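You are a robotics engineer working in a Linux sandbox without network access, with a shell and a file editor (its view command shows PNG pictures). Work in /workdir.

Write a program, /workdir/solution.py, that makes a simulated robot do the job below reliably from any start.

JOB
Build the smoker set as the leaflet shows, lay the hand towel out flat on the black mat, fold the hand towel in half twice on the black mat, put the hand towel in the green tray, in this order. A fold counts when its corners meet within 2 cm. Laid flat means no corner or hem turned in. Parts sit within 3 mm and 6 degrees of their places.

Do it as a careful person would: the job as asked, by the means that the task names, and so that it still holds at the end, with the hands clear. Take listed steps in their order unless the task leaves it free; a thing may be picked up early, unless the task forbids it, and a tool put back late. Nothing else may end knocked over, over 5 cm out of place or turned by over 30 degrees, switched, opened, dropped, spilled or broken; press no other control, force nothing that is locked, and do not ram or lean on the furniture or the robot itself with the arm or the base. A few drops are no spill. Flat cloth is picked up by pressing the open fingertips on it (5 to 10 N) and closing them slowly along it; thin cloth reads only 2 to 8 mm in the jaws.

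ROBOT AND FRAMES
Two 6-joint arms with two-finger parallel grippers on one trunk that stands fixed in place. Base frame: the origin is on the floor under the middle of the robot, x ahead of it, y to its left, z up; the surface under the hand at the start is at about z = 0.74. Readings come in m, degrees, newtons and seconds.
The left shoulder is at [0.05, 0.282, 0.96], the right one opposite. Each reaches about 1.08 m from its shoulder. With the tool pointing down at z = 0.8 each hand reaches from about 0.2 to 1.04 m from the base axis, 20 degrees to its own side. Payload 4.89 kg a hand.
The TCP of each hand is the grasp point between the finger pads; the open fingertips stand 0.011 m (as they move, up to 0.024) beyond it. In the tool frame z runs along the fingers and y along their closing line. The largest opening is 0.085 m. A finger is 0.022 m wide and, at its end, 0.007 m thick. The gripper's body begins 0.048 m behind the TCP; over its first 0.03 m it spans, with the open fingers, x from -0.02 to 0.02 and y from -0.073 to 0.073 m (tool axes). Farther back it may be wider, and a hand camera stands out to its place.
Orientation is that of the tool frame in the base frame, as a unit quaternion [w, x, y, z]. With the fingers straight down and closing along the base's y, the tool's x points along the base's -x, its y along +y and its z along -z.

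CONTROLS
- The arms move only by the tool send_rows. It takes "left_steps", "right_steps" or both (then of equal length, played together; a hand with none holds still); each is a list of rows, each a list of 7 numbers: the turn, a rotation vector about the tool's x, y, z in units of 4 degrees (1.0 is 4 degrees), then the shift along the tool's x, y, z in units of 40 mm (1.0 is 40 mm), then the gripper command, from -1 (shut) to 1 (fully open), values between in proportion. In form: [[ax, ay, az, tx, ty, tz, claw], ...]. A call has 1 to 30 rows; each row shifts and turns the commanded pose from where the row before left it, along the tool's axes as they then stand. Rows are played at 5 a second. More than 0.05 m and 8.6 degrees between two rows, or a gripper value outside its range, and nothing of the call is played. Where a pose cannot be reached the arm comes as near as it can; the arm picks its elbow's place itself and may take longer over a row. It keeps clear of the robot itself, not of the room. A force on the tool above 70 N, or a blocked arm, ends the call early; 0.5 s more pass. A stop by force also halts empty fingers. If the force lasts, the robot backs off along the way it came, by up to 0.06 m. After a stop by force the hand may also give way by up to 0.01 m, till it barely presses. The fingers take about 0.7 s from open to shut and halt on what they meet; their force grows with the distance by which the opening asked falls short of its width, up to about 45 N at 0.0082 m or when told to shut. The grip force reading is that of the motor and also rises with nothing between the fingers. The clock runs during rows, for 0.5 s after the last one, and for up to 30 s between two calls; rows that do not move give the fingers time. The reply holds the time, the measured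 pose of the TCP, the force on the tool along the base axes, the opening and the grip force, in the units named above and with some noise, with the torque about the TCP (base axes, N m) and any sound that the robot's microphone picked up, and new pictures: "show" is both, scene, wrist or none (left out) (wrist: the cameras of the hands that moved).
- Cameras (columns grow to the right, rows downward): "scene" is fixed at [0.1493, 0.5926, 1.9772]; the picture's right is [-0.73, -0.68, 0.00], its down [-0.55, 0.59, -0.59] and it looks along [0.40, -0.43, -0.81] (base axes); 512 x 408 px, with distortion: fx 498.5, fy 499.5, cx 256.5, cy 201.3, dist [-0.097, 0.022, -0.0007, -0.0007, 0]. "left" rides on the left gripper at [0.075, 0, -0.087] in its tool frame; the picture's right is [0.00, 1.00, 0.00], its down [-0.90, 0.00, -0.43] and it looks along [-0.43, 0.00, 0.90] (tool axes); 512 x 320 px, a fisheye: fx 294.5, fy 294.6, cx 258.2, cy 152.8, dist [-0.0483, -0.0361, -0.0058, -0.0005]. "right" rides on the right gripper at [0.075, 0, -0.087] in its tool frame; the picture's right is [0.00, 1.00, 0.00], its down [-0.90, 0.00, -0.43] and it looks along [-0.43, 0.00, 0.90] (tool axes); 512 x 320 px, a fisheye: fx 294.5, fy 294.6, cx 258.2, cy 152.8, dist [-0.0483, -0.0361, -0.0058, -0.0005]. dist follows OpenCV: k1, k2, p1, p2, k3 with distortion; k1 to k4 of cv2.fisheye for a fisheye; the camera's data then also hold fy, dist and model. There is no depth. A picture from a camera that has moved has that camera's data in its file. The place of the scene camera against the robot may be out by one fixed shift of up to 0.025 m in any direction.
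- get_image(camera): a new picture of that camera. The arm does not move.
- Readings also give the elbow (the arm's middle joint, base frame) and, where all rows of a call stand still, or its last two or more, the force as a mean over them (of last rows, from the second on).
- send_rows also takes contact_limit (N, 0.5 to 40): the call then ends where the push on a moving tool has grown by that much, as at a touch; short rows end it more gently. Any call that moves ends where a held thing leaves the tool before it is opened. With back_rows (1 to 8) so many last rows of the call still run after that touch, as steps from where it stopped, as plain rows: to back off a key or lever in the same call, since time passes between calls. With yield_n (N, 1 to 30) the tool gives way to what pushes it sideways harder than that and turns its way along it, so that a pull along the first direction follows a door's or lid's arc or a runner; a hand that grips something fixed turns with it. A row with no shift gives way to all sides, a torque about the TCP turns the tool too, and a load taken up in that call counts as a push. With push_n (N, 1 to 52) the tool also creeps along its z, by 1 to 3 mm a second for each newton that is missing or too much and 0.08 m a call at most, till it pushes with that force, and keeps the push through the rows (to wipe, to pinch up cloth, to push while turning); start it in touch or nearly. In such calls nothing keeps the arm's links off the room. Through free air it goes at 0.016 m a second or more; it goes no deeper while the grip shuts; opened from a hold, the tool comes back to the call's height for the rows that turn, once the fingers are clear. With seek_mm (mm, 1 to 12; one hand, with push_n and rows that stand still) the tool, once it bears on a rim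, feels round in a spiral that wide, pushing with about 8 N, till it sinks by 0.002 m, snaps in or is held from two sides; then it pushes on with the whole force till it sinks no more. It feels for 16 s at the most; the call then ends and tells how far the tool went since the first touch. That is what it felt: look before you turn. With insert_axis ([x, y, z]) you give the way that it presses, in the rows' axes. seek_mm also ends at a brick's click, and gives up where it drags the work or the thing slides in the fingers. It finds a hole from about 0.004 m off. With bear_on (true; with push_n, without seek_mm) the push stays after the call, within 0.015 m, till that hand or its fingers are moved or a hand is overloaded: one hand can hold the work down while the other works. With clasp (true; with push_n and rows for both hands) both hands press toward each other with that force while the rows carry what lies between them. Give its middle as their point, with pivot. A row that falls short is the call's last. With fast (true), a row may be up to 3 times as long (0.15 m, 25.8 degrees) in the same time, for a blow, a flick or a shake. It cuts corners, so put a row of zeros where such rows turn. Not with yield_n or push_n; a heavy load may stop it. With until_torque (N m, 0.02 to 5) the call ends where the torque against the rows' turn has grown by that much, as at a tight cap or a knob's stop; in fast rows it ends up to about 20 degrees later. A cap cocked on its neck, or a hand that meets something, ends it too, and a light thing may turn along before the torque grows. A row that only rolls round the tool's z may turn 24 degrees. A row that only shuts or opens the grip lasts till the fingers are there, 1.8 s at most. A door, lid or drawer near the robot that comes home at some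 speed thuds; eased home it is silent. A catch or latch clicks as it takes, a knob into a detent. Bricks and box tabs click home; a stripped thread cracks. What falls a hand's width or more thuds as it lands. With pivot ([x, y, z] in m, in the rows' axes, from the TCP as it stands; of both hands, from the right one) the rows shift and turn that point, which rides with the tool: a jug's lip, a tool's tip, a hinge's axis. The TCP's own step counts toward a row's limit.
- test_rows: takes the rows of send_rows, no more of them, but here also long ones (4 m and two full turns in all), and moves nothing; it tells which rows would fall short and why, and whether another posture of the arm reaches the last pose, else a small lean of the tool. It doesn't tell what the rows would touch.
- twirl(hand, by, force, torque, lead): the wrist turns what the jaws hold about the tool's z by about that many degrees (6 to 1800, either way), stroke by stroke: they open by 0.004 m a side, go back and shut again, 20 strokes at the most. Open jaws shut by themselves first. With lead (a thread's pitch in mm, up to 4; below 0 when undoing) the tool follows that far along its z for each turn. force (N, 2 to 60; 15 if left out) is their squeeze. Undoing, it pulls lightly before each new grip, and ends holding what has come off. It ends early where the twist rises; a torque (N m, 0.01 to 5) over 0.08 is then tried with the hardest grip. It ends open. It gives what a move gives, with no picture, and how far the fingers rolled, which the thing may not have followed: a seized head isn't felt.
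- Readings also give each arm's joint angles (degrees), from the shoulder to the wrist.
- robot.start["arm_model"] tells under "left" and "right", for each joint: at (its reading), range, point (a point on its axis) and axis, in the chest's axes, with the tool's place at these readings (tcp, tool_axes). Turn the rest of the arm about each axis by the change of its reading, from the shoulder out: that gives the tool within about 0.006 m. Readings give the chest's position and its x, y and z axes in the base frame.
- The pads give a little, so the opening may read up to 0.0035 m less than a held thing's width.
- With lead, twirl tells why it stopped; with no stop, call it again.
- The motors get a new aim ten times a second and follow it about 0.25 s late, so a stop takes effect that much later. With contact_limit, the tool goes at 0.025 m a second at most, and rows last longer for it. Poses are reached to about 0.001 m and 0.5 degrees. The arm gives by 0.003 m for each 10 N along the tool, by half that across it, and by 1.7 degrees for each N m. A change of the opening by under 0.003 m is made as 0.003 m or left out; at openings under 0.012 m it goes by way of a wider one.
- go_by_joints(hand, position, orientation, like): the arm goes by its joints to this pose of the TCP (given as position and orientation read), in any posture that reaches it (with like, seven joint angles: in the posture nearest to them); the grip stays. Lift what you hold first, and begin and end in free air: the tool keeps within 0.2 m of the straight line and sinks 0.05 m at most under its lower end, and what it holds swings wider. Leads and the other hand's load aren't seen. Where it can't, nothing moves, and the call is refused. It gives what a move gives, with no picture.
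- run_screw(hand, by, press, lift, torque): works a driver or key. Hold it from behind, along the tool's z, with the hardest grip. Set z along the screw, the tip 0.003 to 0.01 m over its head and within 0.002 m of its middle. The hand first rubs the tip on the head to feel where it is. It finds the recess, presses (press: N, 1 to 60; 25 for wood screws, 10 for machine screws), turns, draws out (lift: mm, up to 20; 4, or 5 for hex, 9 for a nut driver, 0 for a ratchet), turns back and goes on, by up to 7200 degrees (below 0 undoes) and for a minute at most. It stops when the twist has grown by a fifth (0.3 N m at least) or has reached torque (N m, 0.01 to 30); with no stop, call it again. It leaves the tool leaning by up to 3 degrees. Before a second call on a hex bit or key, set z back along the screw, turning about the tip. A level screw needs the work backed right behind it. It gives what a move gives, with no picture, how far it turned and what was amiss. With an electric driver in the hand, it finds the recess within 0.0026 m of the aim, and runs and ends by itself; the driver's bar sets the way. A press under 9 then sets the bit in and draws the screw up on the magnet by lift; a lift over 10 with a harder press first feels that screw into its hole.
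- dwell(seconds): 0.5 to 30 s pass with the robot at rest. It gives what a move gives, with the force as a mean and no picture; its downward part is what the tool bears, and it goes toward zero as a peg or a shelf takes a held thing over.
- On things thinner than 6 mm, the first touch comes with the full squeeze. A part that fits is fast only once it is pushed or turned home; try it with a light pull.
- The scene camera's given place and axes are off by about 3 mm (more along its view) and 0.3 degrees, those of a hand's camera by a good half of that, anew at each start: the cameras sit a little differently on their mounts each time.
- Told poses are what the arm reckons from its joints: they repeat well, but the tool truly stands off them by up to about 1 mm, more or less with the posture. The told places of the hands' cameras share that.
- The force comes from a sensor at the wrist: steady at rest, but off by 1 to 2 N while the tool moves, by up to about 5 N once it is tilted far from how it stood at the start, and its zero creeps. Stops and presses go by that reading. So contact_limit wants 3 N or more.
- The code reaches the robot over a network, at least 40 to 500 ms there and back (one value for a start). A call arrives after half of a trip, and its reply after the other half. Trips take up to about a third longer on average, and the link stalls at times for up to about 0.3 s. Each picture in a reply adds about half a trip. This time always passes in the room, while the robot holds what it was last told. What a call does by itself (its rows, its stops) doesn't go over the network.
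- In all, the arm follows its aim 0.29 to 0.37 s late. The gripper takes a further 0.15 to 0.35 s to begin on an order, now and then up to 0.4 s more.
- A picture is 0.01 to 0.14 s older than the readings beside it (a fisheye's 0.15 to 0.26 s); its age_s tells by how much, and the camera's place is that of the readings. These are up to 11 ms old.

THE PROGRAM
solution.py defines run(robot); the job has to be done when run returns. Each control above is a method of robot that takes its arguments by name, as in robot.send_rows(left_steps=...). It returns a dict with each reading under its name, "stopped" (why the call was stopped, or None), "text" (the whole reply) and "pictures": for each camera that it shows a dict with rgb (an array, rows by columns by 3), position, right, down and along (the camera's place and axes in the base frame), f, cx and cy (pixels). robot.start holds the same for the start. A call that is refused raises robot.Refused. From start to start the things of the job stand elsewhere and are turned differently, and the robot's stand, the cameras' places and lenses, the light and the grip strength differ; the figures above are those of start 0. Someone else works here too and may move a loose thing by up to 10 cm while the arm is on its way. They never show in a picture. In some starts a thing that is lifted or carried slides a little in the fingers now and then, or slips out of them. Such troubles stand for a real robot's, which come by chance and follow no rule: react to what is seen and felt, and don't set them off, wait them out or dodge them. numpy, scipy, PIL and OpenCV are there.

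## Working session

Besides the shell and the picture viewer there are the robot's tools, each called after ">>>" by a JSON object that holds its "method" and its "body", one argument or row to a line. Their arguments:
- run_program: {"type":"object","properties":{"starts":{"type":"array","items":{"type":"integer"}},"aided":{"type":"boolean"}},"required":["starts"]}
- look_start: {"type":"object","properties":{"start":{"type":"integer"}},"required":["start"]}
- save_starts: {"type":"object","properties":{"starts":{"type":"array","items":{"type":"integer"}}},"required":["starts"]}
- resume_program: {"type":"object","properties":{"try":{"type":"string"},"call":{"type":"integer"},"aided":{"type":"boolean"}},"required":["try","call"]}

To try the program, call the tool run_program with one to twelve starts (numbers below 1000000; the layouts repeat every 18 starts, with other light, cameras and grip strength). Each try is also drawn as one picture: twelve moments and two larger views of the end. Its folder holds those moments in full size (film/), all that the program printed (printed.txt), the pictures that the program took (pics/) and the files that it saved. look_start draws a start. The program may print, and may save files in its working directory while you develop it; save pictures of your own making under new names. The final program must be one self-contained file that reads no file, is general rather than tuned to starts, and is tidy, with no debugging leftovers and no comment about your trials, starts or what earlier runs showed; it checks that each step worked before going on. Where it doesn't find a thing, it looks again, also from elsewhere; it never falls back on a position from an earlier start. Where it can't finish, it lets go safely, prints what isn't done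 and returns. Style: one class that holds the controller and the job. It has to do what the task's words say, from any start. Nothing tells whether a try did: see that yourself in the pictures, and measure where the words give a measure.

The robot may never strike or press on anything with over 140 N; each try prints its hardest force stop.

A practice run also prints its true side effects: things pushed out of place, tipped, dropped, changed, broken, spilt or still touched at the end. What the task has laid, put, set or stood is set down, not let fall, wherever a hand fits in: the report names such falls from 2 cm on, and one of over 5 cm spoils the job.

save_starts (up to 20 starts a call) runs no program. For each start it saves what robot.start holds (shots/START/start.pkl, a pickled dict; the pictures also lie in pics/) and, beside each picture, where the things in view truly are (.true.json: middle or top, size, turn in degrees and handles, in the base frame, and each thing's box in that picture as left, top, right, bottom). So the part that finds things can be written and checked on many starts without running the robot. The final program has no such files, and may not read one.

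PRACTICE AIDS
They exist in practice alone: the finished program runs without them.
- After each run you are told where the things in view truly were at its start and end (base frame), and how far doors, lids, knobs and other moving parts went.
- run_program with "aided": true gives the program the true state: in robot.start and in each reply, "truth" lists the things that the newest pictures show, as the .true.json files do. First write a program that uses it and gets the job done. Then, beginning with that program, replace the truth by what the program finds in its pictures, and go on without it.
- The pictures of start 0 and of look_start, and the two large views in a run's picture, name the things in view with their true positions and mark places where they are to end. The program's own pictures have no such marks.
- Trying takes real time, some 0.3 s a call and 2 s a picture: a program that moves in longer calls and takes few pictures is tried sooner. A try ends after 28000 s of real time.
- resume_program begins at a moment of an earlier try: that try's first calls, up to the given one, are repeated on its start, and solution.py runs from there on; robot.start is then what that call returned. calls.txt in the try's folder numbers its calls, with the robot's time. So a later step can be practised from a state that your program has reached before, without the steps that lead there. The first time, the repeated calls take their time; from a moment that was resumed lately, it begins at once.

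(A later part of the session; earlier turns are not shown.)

View /workdir/view/a.png

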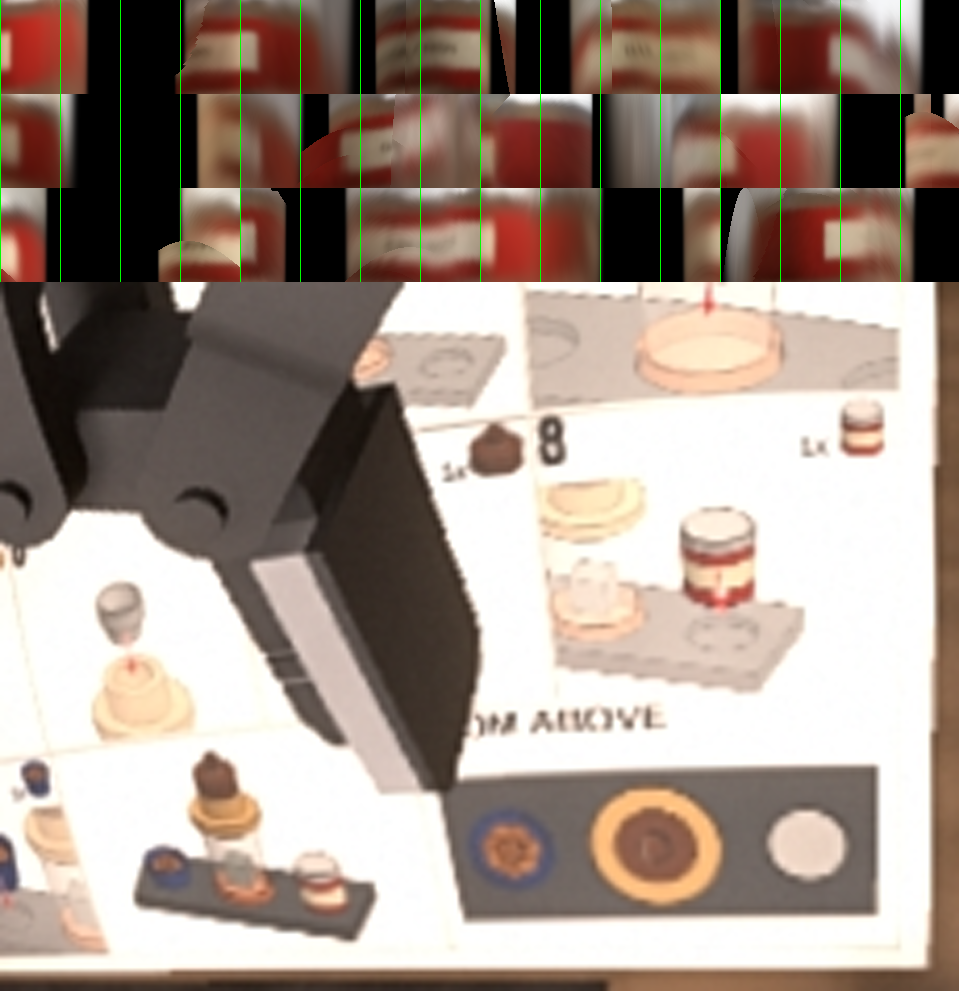

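```bash
cd /workdir && wc -l src/*.py && cat src/00_head.py src/10_motion.py
```

```text
  207 src/00_head.py
  118 src/10_motion.py
  302 src/20_vision.py
  234 src/30_parts.py
  340 src/40_towel.py
    3 src/90_tail.py
 1204 total
"""Builds the smoker set, then spreads the hand towel, folds it twice and puts it in the tray."""
import functools
import itertools

import cv2
import numpy as np
from scipy import ndimage
from scipy.optimize import least_squares
from scipy.spatial.transform import Rotation

HANDS = ("left", "right")
SIDE = {"left": 1, "right": -1}
OTHER = {"left": "right", "right": "left"}
UP = np.array([0.0, 0.0, 1.0])
FINGERS_DOWN = np.diag([-1.0, 1.0, -1.0])
CAMERA_AT = np.array([0.075, 0.0, -0.087])
CAMERA_ALONG = np.array([-0.43, 0.0, 0.903])
OPEN = 0.085
FULL_STRETCH = 0.8
FULL_ROLL = 168
TABLE = 0.74

MAT = np.array([0.336, 0.356])
MAT_THICKNESS = 0.002
TRAY = np.array([0.195, 0.195])
TRAY_HEIGHT = 0.02
TOWEL = np.array([0.256, 0.276])
STAND_HEIGHT = 0.27
BOARD = np.array([0.236, 0.09])
BOARD_TOP = 0.015
RECESS_SPACING = 0.0811
STONE = 0.024

# The parts in the leaflet's order. "rims" and "feet" are circles (radius, height) that show all round, and on the
# camera's side only. The fingertips go down to the height "tips", where the part is "width" across. A part's foot
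# ends at the height "seat" over the foot of the thing that it goes "on".
PARTS = {
    "coaster": dict(radius=0.0295, height=0.016, width=0.059, tips=0.0105, on="board", seat=0.008,
                    rims=((0.0293, 0.016), (0.0267, 0.016)), feet=((0.029, 0.0005),)),
    "glass": dict(radius=0.031, height=0.08, width=0.061, tips=0.055, on="coaster", seat=0.003,
                  rims=((0.0313, 0.08), (0.0285, 0.08)), feet=()),
    "stone": dict(radius=0.017, height=STONE, width=STONE, tips=0.016, on="glass", seat=0.01),
    "top": dict(radius=0.036, height=0.038, width=0.045, tips=0.022, on="glass", seat=0.072,
                rims=((0.0134, 0.037), (0.0223, 0.038), (0.036, 0.017)), feet=((0.0365, 0.0085),)),
    "basket": dict(radius=0.0165, height=0.023, width=0.032, tips=0.014, on="top", seat=0.027,
                   rims=((0.0168, 0.023), (0.0145, 0.023)), feet=((0.012, 0.0005),)),
    "lid": dict(radius=0.0225, height=0.034, width=0.044, tips=0.005, on="top", seat=0.038,
                rims=((0.022, 0.018), (0.009, 0.0315)), feet=((0.0225, 0.0005),)),
    "tin": dict(radius=0.022, height=0.047, width=0.043, tips=0.028, on="board", seat=0.008,
                rims=((0.0211, 0.047),), feet=((0.0204, 0.0005), (0.021, 0.038))),
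    "dish": dict(radius=0.025, height=0.028, width=0.049, tips=0.016, on="board", seat=0.008,
                 rims=((0.0226, 0.0275), (0.0249, 0.027)), feet=((0.0206, 0.0005),)),
}


def unit(vector):
    return np.asarray(vector, float) / (np.linalg.norm(vector, axis=-1, keepdims=True) + 1e-12)


def heading(degrees):
    return np.array([np.cos(np.radians(degrees)), np.sin(np.radians(degrees))])


def bearing(vector):
    return np.degrees(np.arctan2(vector[1], vector[0]))


def wrap(degrees, period=360.0):
    return (degrees + period / 2) % period - period / 2


def at(xy, z):
    """Points with the given plan positions and height."""
    xy = np.asarray(xy, float)[..., :2]
    return np.concatenate([xy, np.broadcast_to(np.asarray(z, float)[..., None], xy.shape[:-1] + (1,))], -1)


def turn(axis, degrees):
    return Rotation.from_rotvec(unit(axis) * np.radians(degrees)).as_matrix()


def axes(yaw):
    """Rows: the plan directions ahead and to the left of a frame turned by yaw."""
    return np.array([heading(yaw), heading(yaw + 90)])


def downward(yaw=0.0, lean=0.0, toward=0.0):
    """Tool axes with the fingers down, turned by yaw, their tips leaning toward a bearing."""
    return turn(at(heading(toward - 90), 0), lean) @ turn(UP, yaw) @ FINGERS_DOWN


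def tip_length(gap):
    """How far the fingertips stand beyond the TCP at an opening."""
    return np.sqrt(0.0575 ** 2 - (gap / 2 - 0.0055) ** 2) - 0.033


def project(picture, points):
    offset = np.asarray(points, float) - picture["position"]
    x, y, z = (offset @ np.asarray(picture[name]) for name in ("right", "down", "along"))
    k = picture["dist"]
    radius = np.hypot(x, y) + 1e-12
    angle = np.minimum(np.arctan2(radius, z), 1.25)
    if picture["model"] == "fisheye":
        a2 = angle ** 2
        scale = angle * (1 + a2 * (k[0] + a2 * (k[1] + a2 * (k[2] + a2 * k[3])))) / radius
    else:
        slope = np.tan(np.minimum(angle, 0.95))
        scale = slope * (1 + slope ** 2 * (k[0] + slope ** 2 * (k[1] + slope ** 2 * k[4]))) / radius
    return np.stack([picture["f"] * x * scale + picture["cx"], picture["fy"] * y * scale + picture["cy"]], -1)


def sample(image, pixels):
    """Image values at pixel positions of any shape; zero outside the image."""
    flat = np.asarray(pixels, np.float32).reshape(-1, 2)
    count = len(flat)
    table = np.zeros((-(-count // 1024) * 1024, 2), np.float32)
    table[:count] = flat
    values = cv2.remap(image, table.reshape(-1, 1024, 2), None, cv2.INTER_LINEAR)
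    return values.reshape((-1,) + image.shape[2:])[:count].reshape(pixels.shape[:-1] + image.shape[2:])


def plan_grid(centre, half, pitch, yaw=0.0):
    """Plan positions of a raster round a centre; its rows run ahead, its columns to the left."""
    ahead, left = (np.arange(-round(h / pitch), round(h / pitch) + 1) * pitch for h in np.broadcast_to(half, 2))
    return np.asarray(centre)[:2] + np.stack(np.meshgrid(ahead, left, indexing="ij"), -1) @ axes(yaw)


def within(points, centre, yaw, size, margin=0.0):
    """Whether plan points lie in a rectangle."""
    local = (np.asarray(points)[..., :2] - centre) @ axes(yaw).T
    return np.all(np.abs(local) <= np.asarray(size) / 2 + margin, -1)


def disc(radius):
    size = 2 * int(round(radius)) + 1
    return cv2.getStructuringElement(cv2.MORPH_ELLIPSE, (size, size))


def rectangle_edges(size, z, count=14, part=0.9):
    """Edge samples along the sides of a level rectangle: each a point, a tangent and the side it shows to."""
    edges = np.zeros((4, count, 3, 3))
    for side, (axis, sign) in zip(edges, itertools.product((0, 1), (-1, 1))):
        side[:, 0, axis] = sign * size[axis] / 2
        side[:, 0, 1 - axis] = np.linspace(-part, part, count) * size[1 - axis] / 2
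        side[:, 0, 2] = z
        side[:, 1, 1 - axis] = 1
    return edges.reshape(-1, 3, 3)


def circle_edges(radius, z, centre=(0.0, 0.0), foot=False, count=36):
    """Edge samples round a level circle; a foot shows only to its outside."""
    radial = heading(np.arange(count) * 360 / count).T
    return np.stack([at(radial * radius + centre, z), at(radial[:, ::-1] * [-1, 1], 0), at(radial * foot, 0)], 1)


def edges_of(name):
    """The edge samples of the board or a part, from the middle of its foot."""
    if name == "board":
        recesses = ((-RECESS_SPACING, 0.02225), (0.0, 0.0305), (RECESS_SPACING, 0.02225))
        return np.concatenate([rectangle_edges(BOARD, BOARD_TOP)]
                              + [circle_edges(radius, BOARD_TOP, (along, 0)) for along, radius in recesses])
    if name == "stone":
        top, foot = (rectangle_edges((STONE - 0.0005,) * 2, z, 9, 0.75) for z in (STONE - 0.0005, 0.0005))
        foot[:, 2, :2] = np.sign(foot[:, 0, :2]) * (1 - foot[:, 1, :2])
        return np.concatenate([top, foot])
    return np.concatenate([circle_edges(*rim) for rim in PARTS[name]["rims"]]
                          + [circle_edges(*foot, foot=True) for foot in PARTS[name]["feet"]])


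def height_of(name):
    return {"tray": TRAY_HEIGHT, "board": BOARD_TOP}.get(name) or PARTS[name]["height"]


def finger_points(gap):
    """Points on the outside of the fingers, in the tool frame."""
    tip = tip_length(gap)
    levels = [(tip, 0.011, gap / 2), (tip, 0.011, gap / 2 + 0.007), (tip - 0.015, 0.011, gap / 2 + 0.009),
              (tip - 0.03, 0.012, gap / 2 + 0.018), (tip - 0.045, 0.016, gap / 2 + 0.031),
              (-0.05, 0.02, gap / 2 + 0.032)]
    return np.array([(sx * x, sy * y, z) for z, x, y in levels for sx in (-1, 0, 1) for sy in (-1, 1)])


def hand_points(gap):
    """Points on the outside of a hand and its camera, in the tool frame."""
    knuckles = list(itertools.product((-0.02, 0.02), (-0.073, -0.035, 0, 0.035, 0.073), (-0.05, -0.08)))
    body = [circle_edges(radius, z, count=12)[:, 0] for radius, z in ((0.04, -0.08), (0.04, -0.14), (0.05, -0.2), (0.06, -0.26))]
    camera = CAMERA_AT + list(itertools.product((-0.022, 0.022), (-0.022, 0, 0.022), (-0.022, 0.022)))
    return np.concatenate([finger_points(gap), knuckles, *body, camera])


class Job:
    """Controls the two arms and does the whole job."""

    def __init__(self, robot):
        self.robot = robot
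        self.state = robot.start
        self.gap = {hand: OPEN for hand in HANDS}
        self.mount = {hand: np.zeros(3) for hand in HANDS}
        self.wood_tint = {}
        self.table = TABLE
        self.mat = self.mat_yaw = None
        self.table_near = self.table_left = None
        self.places = {}
        self.load = np.zeros((0, 3))
        self.stands = None
        self.rounds = 0

    # ------------------------------------------------------------------ moving

    def pose(self, hand):
        w, x, y, z = self.state[hand + "_orientation"]
        return np.array(self.state[hand + "_position"]), Rotation.from_quat([x, y, z, w]).as_matrix()

    def opening(self, hand):
        return self.state[hand + "_finger_gap"]

    @staticmethod
    def shoulder(hand):
        return np.array([0.06, 0.42 * SIDE[hand], 0.96])

    def posture(self, hand, position, frame):
        """For a pose of the tool, how far upper arm and forearm must stretch, and the last joint's angle."""
        wrist = position - 0.242 * frame[:, 2] - self.shoulder(hand)
        swing = bearing(wrist) + SIDE[hand] * np.degrees(np.arcsin(min(1, 0.133 / np.hypot(*wrist[:2]))))
        across = at(heading(swing + 90), 0)
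        wrist = wrist - 0.1 * unit(np.cross(frame[:, 2], across))
        return np.linalg.norm(wrist - across * (wrist @ across)), bearing((across @ frame[:, 1], -across @ frame[:, 0]))

    def reaches(self, hand, position, frame, *_):
        """Whether the arm gets to a pose with some bend left in its elbow and some turn in its wrist."""
        stretch, roll = self.posture(hand, position, frame)
        return stretch < FULL_STRETCH and abs(roll) < FULL_ROLL

    def within_reach(self, hand, point, frame, beyond=0.0):
        """The pose with a point so far along the fingers, leaned outward and rolled back as little as the arm needs."""
        outward = at(heading(bearing(point - self.shoulder(hand)) - 90), 0)
        for lean in range(0, 62, 2):
            leaned = turn(outward, lean) @ frame
            position = point - beyond * leaned[:, 2]
            stretch, roll = self.posture(hand, position, leaned)
            if stretch < FULL_STRETCH:
                break
        return position, leaned @ turn(UP, roll - np.clip(roll, -FULL_ROLL, FULL_ROLL))

    def turning(self, hand, start, goal):
        """The tilt and the roll from one pose to another; the roll goes the way round that the wrist's range allows."""
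        relative = start[1].T @ goal[1]
        tilt = Rotation.align_vectors([relative[:, 2]], [UP])[0]
        roll = bearing(tilt.inv().apply(relative[:, 0]))
        expected = self.posture(hand, *start[:2])[1] - self.posture(hand, *goal[:2])[1]
        return tilt.as_rotvec(), expected + wrap(roll - expected)

    def waypoints(self, legs, step, starts=None):
        """One (position, axes, gap) a row for each hand that the legs name."""
        hands = [hand for hand in HANDS if any(hand in leg for leg in legs)]
        now = {hand: (*(starts[hand] if starts else self.pose(hand)), self.gap[hand]) for hand in hands}
        ways = {hand: [] for hand in hands}
        for leg in legs:
            goal, turns, count = {}, {}, leg.get("rows", 1)
            for hand, old in now.items():
                asked = (*leg.get(hand, ()), None, None, None)
                goal[hand] = tuple(o if a is None else a for o, a in zip(old, asked))
                tilt, roll = turns[hand] = self.turning(hand, old, goal[hand])
                count = max(count, np.linalg.norm(goal[hand][0] - old[0]) / leg.get("step", step),
                            np.hypot(np.degrees(np.linalg.norm(tilt)), roll) / 8)
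            count = int(np.ceil(count - 1e-6))
            for hand, old in now.items():
                tilt, roll = turns[hand]
                for part in np.arange(1, count + 1) / count:
                    ways[hand].append((old[0] + (goal[hand][0] - old[0]) * part,
                                       old[1] @ Rotation.from_rotvec(tilt * part).as_matrix() @ turn(UP, roll * part),
                                       old[2] + (goal[hand][2] - old[2]) * part))
            now = goal
        return ways

    @staticmethod
    def rows(start, way):
        rows = []
        for (position, frame, *_), (ahead, turned, gap) in zip([start] + way, way):
            spin = np.degrees(Rotation.from_matrix(frame.T @ turned).as_rotvec()) / 4
            shift = frame.T @ (ahead - position) / 0.04
            rows.append([float(v) for v in (*spin, *shift, np.clip(2 * gap / OPEN - 1, -1, 1))])
        return rows

    def move(self, *legs, step=0.04, **options):
        """Plays legs, each {hand: (position, axes, gap)} with None for 'as it is'. True if the hands got there."""
        ways = self.waypoints(legs, step)
        rows = {hand: self.rows(self.pose(hand), way) for hand, way in ways.items()}
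        count = len(next(iter(ways.values())))
        for first in range(0, count, 30):
            steps = {hand + "_steps": rows[hand][first:first + 30] for hand in ways}
            self.state = self.robot.send_rows(**steps, **options)
            aims = {hand: way[:first + 30][-1] for hand, way in ways.items()}
            self.gap.update({hand: aim[2] for hand, aim in aims.items()})
            if self.state["stopped"] or any(np.linalg.norm(aim[0] - self.pose(hand)[0]) > 0.025 for hand, aim in aims.items()):
                return False
        return True

    def travel(self, goals, height=0.24, step=0.04, rests=1):
        """Takes hands to {hand: (position, axes, gap)}: up, across at the least clear level over a height, and down."""
        for level in self.table + np.arange(height, 0.38, 0.015):
            rise, cross = {}, {}
            for hand, (position, frame, *gap) in goals.items():
                start, held = self.pose(hand)
                rise[hand] = self.within_reach(hand, at(start, max(start[2], level)), held)
                cross[hand] = (*self.within_reach(hand, at(position, max(position[2], level)), frame), *gap)
            ways = self.waypoints([cross], 0.02, rise).values()
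            if all(self.hand_clearance(*pose) > 0.012 for way in ways for pose in way):
                break
        return self.move(rise, cross, goals, {"rows": rests}, step=step)

    @staticmethod
    def yaw_of(frame):
        """The turn of a downward tool about the vertical."""
        upright = Rotation.align_vectors([-UP], [frame[:, 2]])[0].as_matrix() @ frame
        return bearing(-upright[:, 0])

    def rest(self, *hands):
        """Parks hands high at their own sides, out of the other's way."""
        goals = {hand: (np.array([0.5, SIDE[hand] * max(0.42, SIDE[hand] * self.mat[1] + 0.4), self.table + 0.3]),
                        downward(), OPEN) for hand in hands}
        goals = {hand: goal for hand, goal in goals.items() if np.linalg.norm(goal[0] - self.pose(hand)[0]) > 0.02}
        if goals:
            self.travel(goals)
```

```bash
cd /workdir && cat src/20_vision.py
```

```text
    # ------------------------------------------------------------------ seeing

    def develop(self, camera, raw):
        """Adds to a picture what the finders need: colours, gradients and the pixels clear of the fingers."""
        picture = {**raw, **{k: np.array(raw[k], float) for k in ("position", "right", "down", "along")}}
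        picture["camera"] = camera
        colour = cv2.GaussianBlur(np.asarray(raw["rgb"]).astype(np.float32), (0, 0), 0.7)
        clear = np.zeros(colour.shape[:2], np.uint8)
        clear[3:-3, 3:-3] = 1
        if camera in HANDS:
            position, frame = picture["tool"] = self.pose(camera)
            picture["position"] += frame @ self.mount[camera]
            gap = self.opening(camera)
            inside = [(0.011, gap / 2, tip_length(gap) - 0.038), (0.02, 0.3 * gap + 0.003, -0.055)]
            finger = np.concatenate([finger_points(gap)[1::2], inside])
            for side in (-1, 1):
                pixels = project(picture, position + finger * [1, side, 1] @ frame.T)
                cv2.fillConvexPoly(clear, cv2.convexHull(pixels.astype(np.int32)), 0)
            clear = cv2.erode(clear, disc(4))
            clear[3:7, 7:-7] = clear[7, 7:-7]
        picture["colour"] = colour
        picture["clear"] = clear.astype(np.float32)
        level = np.log(colour + 12)
        picture["slopes"] = [cv2.Sobel(level, cv2.CV_32F, dx, 1 - dx, scale=1 / 8) for dx in (1, 0)]
        return picture

    def snap(self, camera):
        return self.develop(camera, self.robot.get_image(camera=camera)["pictures"][camera])

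    def view_pose(self, hand, target, distance, yaw=0.0):
        """A pose from which the hand's camera has a point in the middle of its free view."""
        sight = turn([0, 1, 0], 9) @ CAMERA_ALONG
        outward = at(heading(bearing(target - self.shoulder(hand)) - 90), 0)
        for lean in range(0, 62, 2):
            frame = turn(outward, lean) @ downward(yaw)
            position = target - frame @ (sight * distance + CAMERA_AT)
            if self.posture(hand, position, frame)[0] < FULL_STRETCH:
                break
        return position, frame, OPEN

    def look(self, views, height=0.24):
        """Takes hands to their viewing poses and returns their pictures."""
        self.travel(views, height, rests=2)
        return [self.snap(hand) for hand in views]

    @staticmethod
    def rectify(picture, grid, z):
        """The colours of a level raster as a picture shows them, and where it shows them."""
        pixels = project(picture, at(grid, z))
        return sample(picture["colour"], pixels), sample(picture["clear"], pixels) > 0.99

    @staticmethod
    def tints(colour):
        """Brightness, red against blue, and green against both, as logarithms."""
        red, green, blue = np.moveaxis(np.log(colour + 4), -1, 0)
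        return green, red - blue, 2 * green - red - blue

    @staticmethod
    def edge_strength(picture, edges):
        """For edge samples, how well an edge of the picture runs along each, and whether it is in view."""
        points, tangents, sides = np.moveaxis(edges, -2, 0)
        pixels = project(picture, points)
        along = unit(project(picture, points + 0.001 * tangents) - pixels)
        dx, dy = (sample(slope, pixels) for slope in picture["slopes"])
        across = np.linalg.norm(dx * along[..., 1:] - dy * along[..., :1], axis=-1)
        astray = np.linalg.norm(dx * along[..., :1] + dy * along[..., 1:], axis=-1)
        sight = unit(picture["position"] - points)
        seen = (sample(picture["clear"], pixels) > 0.99) & ((sight * sides).sum(-1) >= 0.12 * sides.any(-1))
        return (across - astray) / (across + astray + 0.08) * seen, seen

    def edge_score(self, pictures, edges, places, frames):
        """How well edge samples fit the pictures when they are put at each place with each set of axes."""
        placed = edges @ np.swapaxes(frames, -1, -2)[..., None, :, :] + places[..., None, None, :] * [[1], [0], [0]]
        results = [self.edge_strength(picture, placed) for picture in pictures]
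        seen = sum(result[1].sum(-1) for result in results)
        return sum(result[0].sum(-1) for result in results) / np.maximum(seen, 0.5 * len(edges))

    def outline_score(self, pictures, edges, poses):
        """The edge score of a level thing at each (x, y, z, yaw)."""
        frames = Rotation.from_rotvec(np.radians(poses[:, 3:]) * UP).as_matrix()
        return self.edge_score(pictures, edges, poses[:, :3], frames)

    def fit_outline(self, pictures, edges, pose, steps, rounds=3, span=3):
        return self.climb(lambda poses: self.outline_score(pictures, edges, poses), pose, steps, rounds, span)

    @staticmethod
    def edge_field(pictures, grid, z):
        """The edges that the pictures agree on in a level raster, as complex numbers of twice their direction."""
        field, weight = 0, 0
        for picture in pictures:
            pixels = project(picture, at(grid, z))
            ahead, left = np.gradient(np.log(sample(picture["colour"], pixels) + 12), axis=(0, 1))
            doubled = ((ahead + 1j * left) ** 2).sum(-1)
            size = np.sqrt(np.abs(doubled)) + 1e-6
            seen = cv2.erode(sample(picture["clear"], pixels), disc(1)) > 0.99
            field, weight = field + seen * doubled / size / (size + 0.08), weight + seen
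        return field / np.maximum(weight, 1.5)

    def likely_poses(self, fields, grid, edges, yaws, count):
        """The (x, y, z, yaw) at which a level outline best matches edge fields, given by height."""
        pitch = np.linalg.norm(grid[1, 0] - grid[0, 0])
        edges = edges[~edges[:, 2].any(-1)]
        reach = int(np.linalg.norm(edges[:, 0, :2], axis=1).max() / pitch) + 2
        matches = np.zeros((len(yaws),) + grid.shape[:2], np.float32)
        for match, yaw in zip(matches, yaws):
            for z in np.unique(edges[:, 0, 2]):
                level = edges[edges[:, 0, 2] == z][:, :2, :2] @ axes(yaw)
                cells = tuple((level[:, 0] / pitch).round().astype(int).T + reach)
                kernel = np.zeros((2 * reach + 1,) * 2, complex)
                np.add.at(kernel, cells, -(level[:, 1] @ [1, 1j]) ** 2)
                for part in (np.real, np.imag):
                    match += cv2.filter2D(part(fields(z)).astype(np.float32), -1, part(kernel).astype(np.float32),
                                          borderType=cv2.BORDER_CONSTANT)
        best = matches.max(0)
        peaks = np.argwhere(best == ndimage.maximum_filter(best, 9))
        peaks = peaks[np.argsort(-best[tuple(peaks.T)])[:count]]
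        return [np.array([*grid[a, b], self.table, yaws[matches[:, a, b].argmax()]]) for a, b in peaks]

    @staticmethod
    def climb(score, start, steps, rounds, span=3):
        """Maximises a score on ever finer rasters round a start. Returns the place and its score."""
        best = np.array(start, float)
        offsets = np.array(list(itertools.product(*[range(-span, span + 1) if s else [0] for s in steps])))
        for count in range(rounds):
            tried = best + offsets * np.asarray(steps) / 2 ** count
            values = score(tried)
            best = tried[np.argmax(values)]
        return best, values.max()

    def on_mat(self, ahead, left):
        return self.mat + np.array([ahead, left]) @ axes(self.mat_yaw)

    def in_mat_frame(self, points):
        return (np.asarray(points)[..., :2] - self.mat) @ axes(self.mat_yaw).T

    def find_mat(self, pictures):
        """Finds the dark mat on the lighter table. Returns its (x, y, z, yaw), or None."""
        grid = plan_grid([0.75, 0.1], (0.55, 1.1), 0.01)
        darkness, weight = np.zeros((2,) + grid.shape[:2], np.float32)
        for picture in pictures:
            colour, seen = self.rectify(picture, grid, self.table)
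            light = self.tints(colour)[0]
            if seen.sum() > 200:
                trust = 1.0 if picture["camera"] in HANDS else 0.4
                darkness += trust * seen * np.clip((np.percentile(light[seen], 75) - light - 0.5) * 4, -1, 1)
                weight += trust * seen
        darkness /= np.maximum(weight, 1)
        patch = plan_grid([0, 0], 0.3, 0.01)
        found = []
        for yaw in range(-40, 41, 5):
            inside = within(patch, 0, yaw, MAT, -0.005)
            border = within(patch, 0, yaw, MAT, 0.03) & ~within(patch, 0, yaw, MAT, 0.005)
            kernel = (inside / inside.sum() - border / border.sum()).astype(np.float32)
            match = cv2.filter2D(darkness, -1, kernel, borderType=cv2.BORDER_CONSTANT)
            found.append((match.max(), *grid[np.unravel_index(match.argmax(), match.shape)], yaw))
        match, x, y, yaw = max(found)
        if match < 0.7:
            return None
        close = [picture for picture in pictures if picture["camera"] in HANDS]
        edges = rectangle_edges(MAT, MAT_THICKNESS)
        return self.fit_outline(close, edges, (x, y, self.table, yaw), (0.003, 0.003, 0, 1), 3, 5)[0]

    def find_tray(self, pictures):
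        """Finds the green tray. Returns its (x, y, z, yaw), or None."""
        grid = plan_grid(self.mat, (0.5, 0.8), 0.005)
        green, weight = np.zeros((2,) + grid.shape[:2], np.float32)
        for picture in pictures:
            colour, seen = self.rectify(picture, grid, self.table + TRAY_HEIGHT / 2)
            green += seen * np.where(self.tints(colour)[2] > 0.55, 1, -1)
            weight += seen
        green /= np.maximum(weight, 1)
        patch = plan_grid([0, 0], 0.17, 0.005)
        found = []
        for yaw in range(-45, 45, 5):
            inside = within(patch, 0, yaw, TRAY)
            border = within(patch, 0, yaw, TRAY, 0.02) & ~inside
            rim = inside & ~within(patch, 0, yaw, TRAY, -0.015)
            kernel = (0.5 * inside / inside.sum() + 0.5 * rim / rim.sum() - border / border.sum()).astype(np.float32)
            match = cv2.filter2D(green, -1, kernel, borderType=cv2.BORDER_CONSTANT)
            found.append((match.max(), *grid[np.unravel_index(match.argmax(), match.shape)], yaw))
        match, x, y, yaw = max(found)
        if match < 0.6:
            return None
        edges = rectangle_edges(TRAY - 0.002, TRAY_HEIGHT, part=0.8)
        return self.fit_outline(pictures, edges, (x, y, self.table, yaw), (0.002, 0.002, 0, 1), 2)[0]

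    def on_table(self, points, margin=0.0):
        local = self.in_mat_frame(points)
        return (local[..., 0] > self.table_near + margin) & (local[..., 1] < self.table_left - margin)

    def find_table_edges(self, pictures):
        """The table's near edge and left end in the mat's frame: where it turns dark beyond the mat."""
        edges = []
        for axis, sign, span, across in ((0, -1, (0.176, 0.4), (-0.17, 0.17)), (1, 1, (0.25, 0.8), (-0.17, 0.3))):
            out = sign * np.arange(*span, 0.002)
            local = np.stack(np.meshgrid(out, np.linspace(*across, 40), indexing="ij"), -1)
            grid = self.mat + (local[..., ::-1] if axis else local) @ axes(self.mat_yaw)
            drops = []
            for picture in pictures:
                colour, seen = self.rectify(picture, grid, self.table)
                red = np.log(colour[..., 0] + 4)
                drops.append(np.ma.array(red[:-4] - red[4:], mask=~(seen[:-4] & seen[4:])))
            drops = np.ma.concatenate(drops, 1)
            drop = np.ma.median(drops, 1).filled(0) * (drops.count(1) > 10)
            edges.append(out[drop.argmax() + 2] if drop.max() > 0.25 else out[-1])
        self.table_near, self.table_left = edges

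    def pale_things(self, pictures, grid, z):
        """Where all pictures that show a point of a level raster see cloth or card, and where any shows it."""
        pale, shown = np.ones(grid.shape[:2], bool), np.zeros(grid.shape[:2], bool)
        top = plan_grid(self.mat, (0.3, 0.7), 0.005, self.mat_yaw)
        top = top[self.on_table(top, 0.005) & ~within(top, self.mat, self.mat_yaw, MAT, 0.005)]
        over_mat = within(grid, self.mat, self.mat_yaw, MAT, -0.005)
        for picture in pictures:
            colour, seen = self.rectify(picture, top, self.table)
            light, warmth, green = self.tints(colour[seen])
            tint = self.wood_tint.get(picture["camera"], 0.5)
            wood = (warmth > tint - 0.2) & (np.abs(green) < 0.25)
            if wood.sum() > 60:
                level, tint = np.median(light[wood]), np.median(warmth[wood])
                self.wood_tint.setdefault(picture["camera"], tint)
            else:
                level = np.percentile(self.tints(picture["colour"])[0], 90) - 0.35
            colour, seen = self.rectify(picture, grid, z)
            light, warmth, green = self.tints(colour)
            white = (warmth > tint - 0.65) & (warmth < tint - 0.17) & (light > level - 0.45) & (np.abs(green) < 0.3)
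            pale &= np.where(over_mat, light > level - 0.2, white) | ~seen
            shown |= seen
        for name in self.places.keys() - {"tray"}:
            pale &= self.beside(grid, name) > 0.006
        return pale & shown, shown

    def find_stands(self, pictures):
        """For each strip of the table, how far ahead the foot of a standing card is (in the mat's frame)."""
        grid = plan_grid(self.on_mat(0.25, -0.2), (0.25, 0.8), 0.004, self.mat_yaw)
        local = self.in_mat_frame(grid)
        pale = self.pale_things(pictures, grid, self.table)[0] & self.on_table(grid, 0.01)
        pale = cv2.morphologyEx(pale.astype(np.uint8), cv2.MORPH_OPEN, disc(1))
        labels, count = ndimage.label(cv2.morphologyEx(pale, cv2.MORPH_CLOSE, disc(3)))
        feet = np.full(grid.shape[1], 9.0)
        for label in range(1, count + 1):
            card = labels == label
            if card.sum() * 0.004 ** 2 > 0.006 and local[card][:, 0].max() > 0.25:
                feet = np.minimum(feet, np.where(card, local[..., 0], 9.0).min(0))
        feet = ndimage.maximum_filter1d(ndimage.minimum_filter1d(feet, 21), 21)
        self.stands = local[0, :, 1], ndimage.minimum_filter1d(feet, 3)

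    def behind_stands(self, points):
        """How far plan points lie beyond the foot of a standing card."""
        local = self.in_mat_frame(points)
        strips, feet = self.stands
        return local[..., 0] - feet[np.clip(np.searchsorted(strips, local[..., 1]), 0, len(feet) - 1)]

    def clearance(self, points, skip=()):
        """The least distance of some points from the standing cards, the tray, the board and the parts."""
        gaps = [np.ones(1)]
        if self.stands is not None:
            height = points[:, 2] - self.table
            gaps.append(np.maximum(0.59 * height - 0.81 * self.behind_stands(points), height - STAND_HEIGHT))
        for name, place in self.places.items():
            if name not in skip:
                gaps.append(np.maximum(self.beside(points, name), points[:, 2] - place[2] - height_of(name)))
        return min(gap.min() for gap in gaps)

    def beside(self, points, name):
        """How far plan points lie outside the tray, the board or a part."""
        place = self.places[name]
        local = (np.asarray(points)[..., :2] - place[:2]) @ axes(place[3]).T
        if name in PARTS:
            return np.linalg.norm(local, axis=-1) - PARTS[name]["radius"]
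        return (np.abs(local) - (TRAY if name == "tray" else BOARD) / 2).max(-1)

    def hand_clearance(self, position, frame, gap, skip=()):
        return self.clearance(position + np.concatenate([hand_points(gap), self.load]) @ frame.T, skip)

    def survey(self):
        """Finds the mat, the table's edges, the standing cards, the tray, the board and the parts."""
        pictures = [self.develop(camera, raw) for camera, raw in self.state["pictures"].items()]
        mat = self.find_mat(pictures)
        for shift in (0.0, 0.25, -0.25):
            if mat is None:
                targets = {hand: at([0.68, shift + 0.25 * SIDE[hand]], self.table) for hand in HANDS}
                pictures += self.look({hand: self.view_pose(hand, targets[hand], 0.5) for hand in HANDS})
                mat = self.find_mat(pictures)
        if mat is None:
            raise RuntimeError("the black mat was not found")
        self.mat, self.mat_yaw = mat[:2], mat[3]
        pictures = [picture for picture in pictures if picture["camera"] in HANDS]
        stops = (((-0.1, 0.14), (-0.09, -0.27)), ((-0.06, 0.36), (-0.09, -0.5)),
                 ((0.15, 0.34), (0.11, -0.5)), ((0.12, 0.14), (0.11, -0.27)))
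        for spots in stops:
            pictures += self.look({hand: self.view_pose(hand, at(self.on_mat(*spot), self.table), distance)
                                   for hand, spot, distance in zip(HANDS, spots, (0.43, 0.38))})
        self.find_table_edges(pictures)
        left, right = ([picture for picture in pictures if picture["camera"] == hand] for hand in HANDS)
        self.find_things(right, ["board"])
        self.find_stands(pictures)
        self.find_things(right, PARTS)
        tray = self.find_tray(left)
        if tray is not None:
            self.places["tray"] = tray
```

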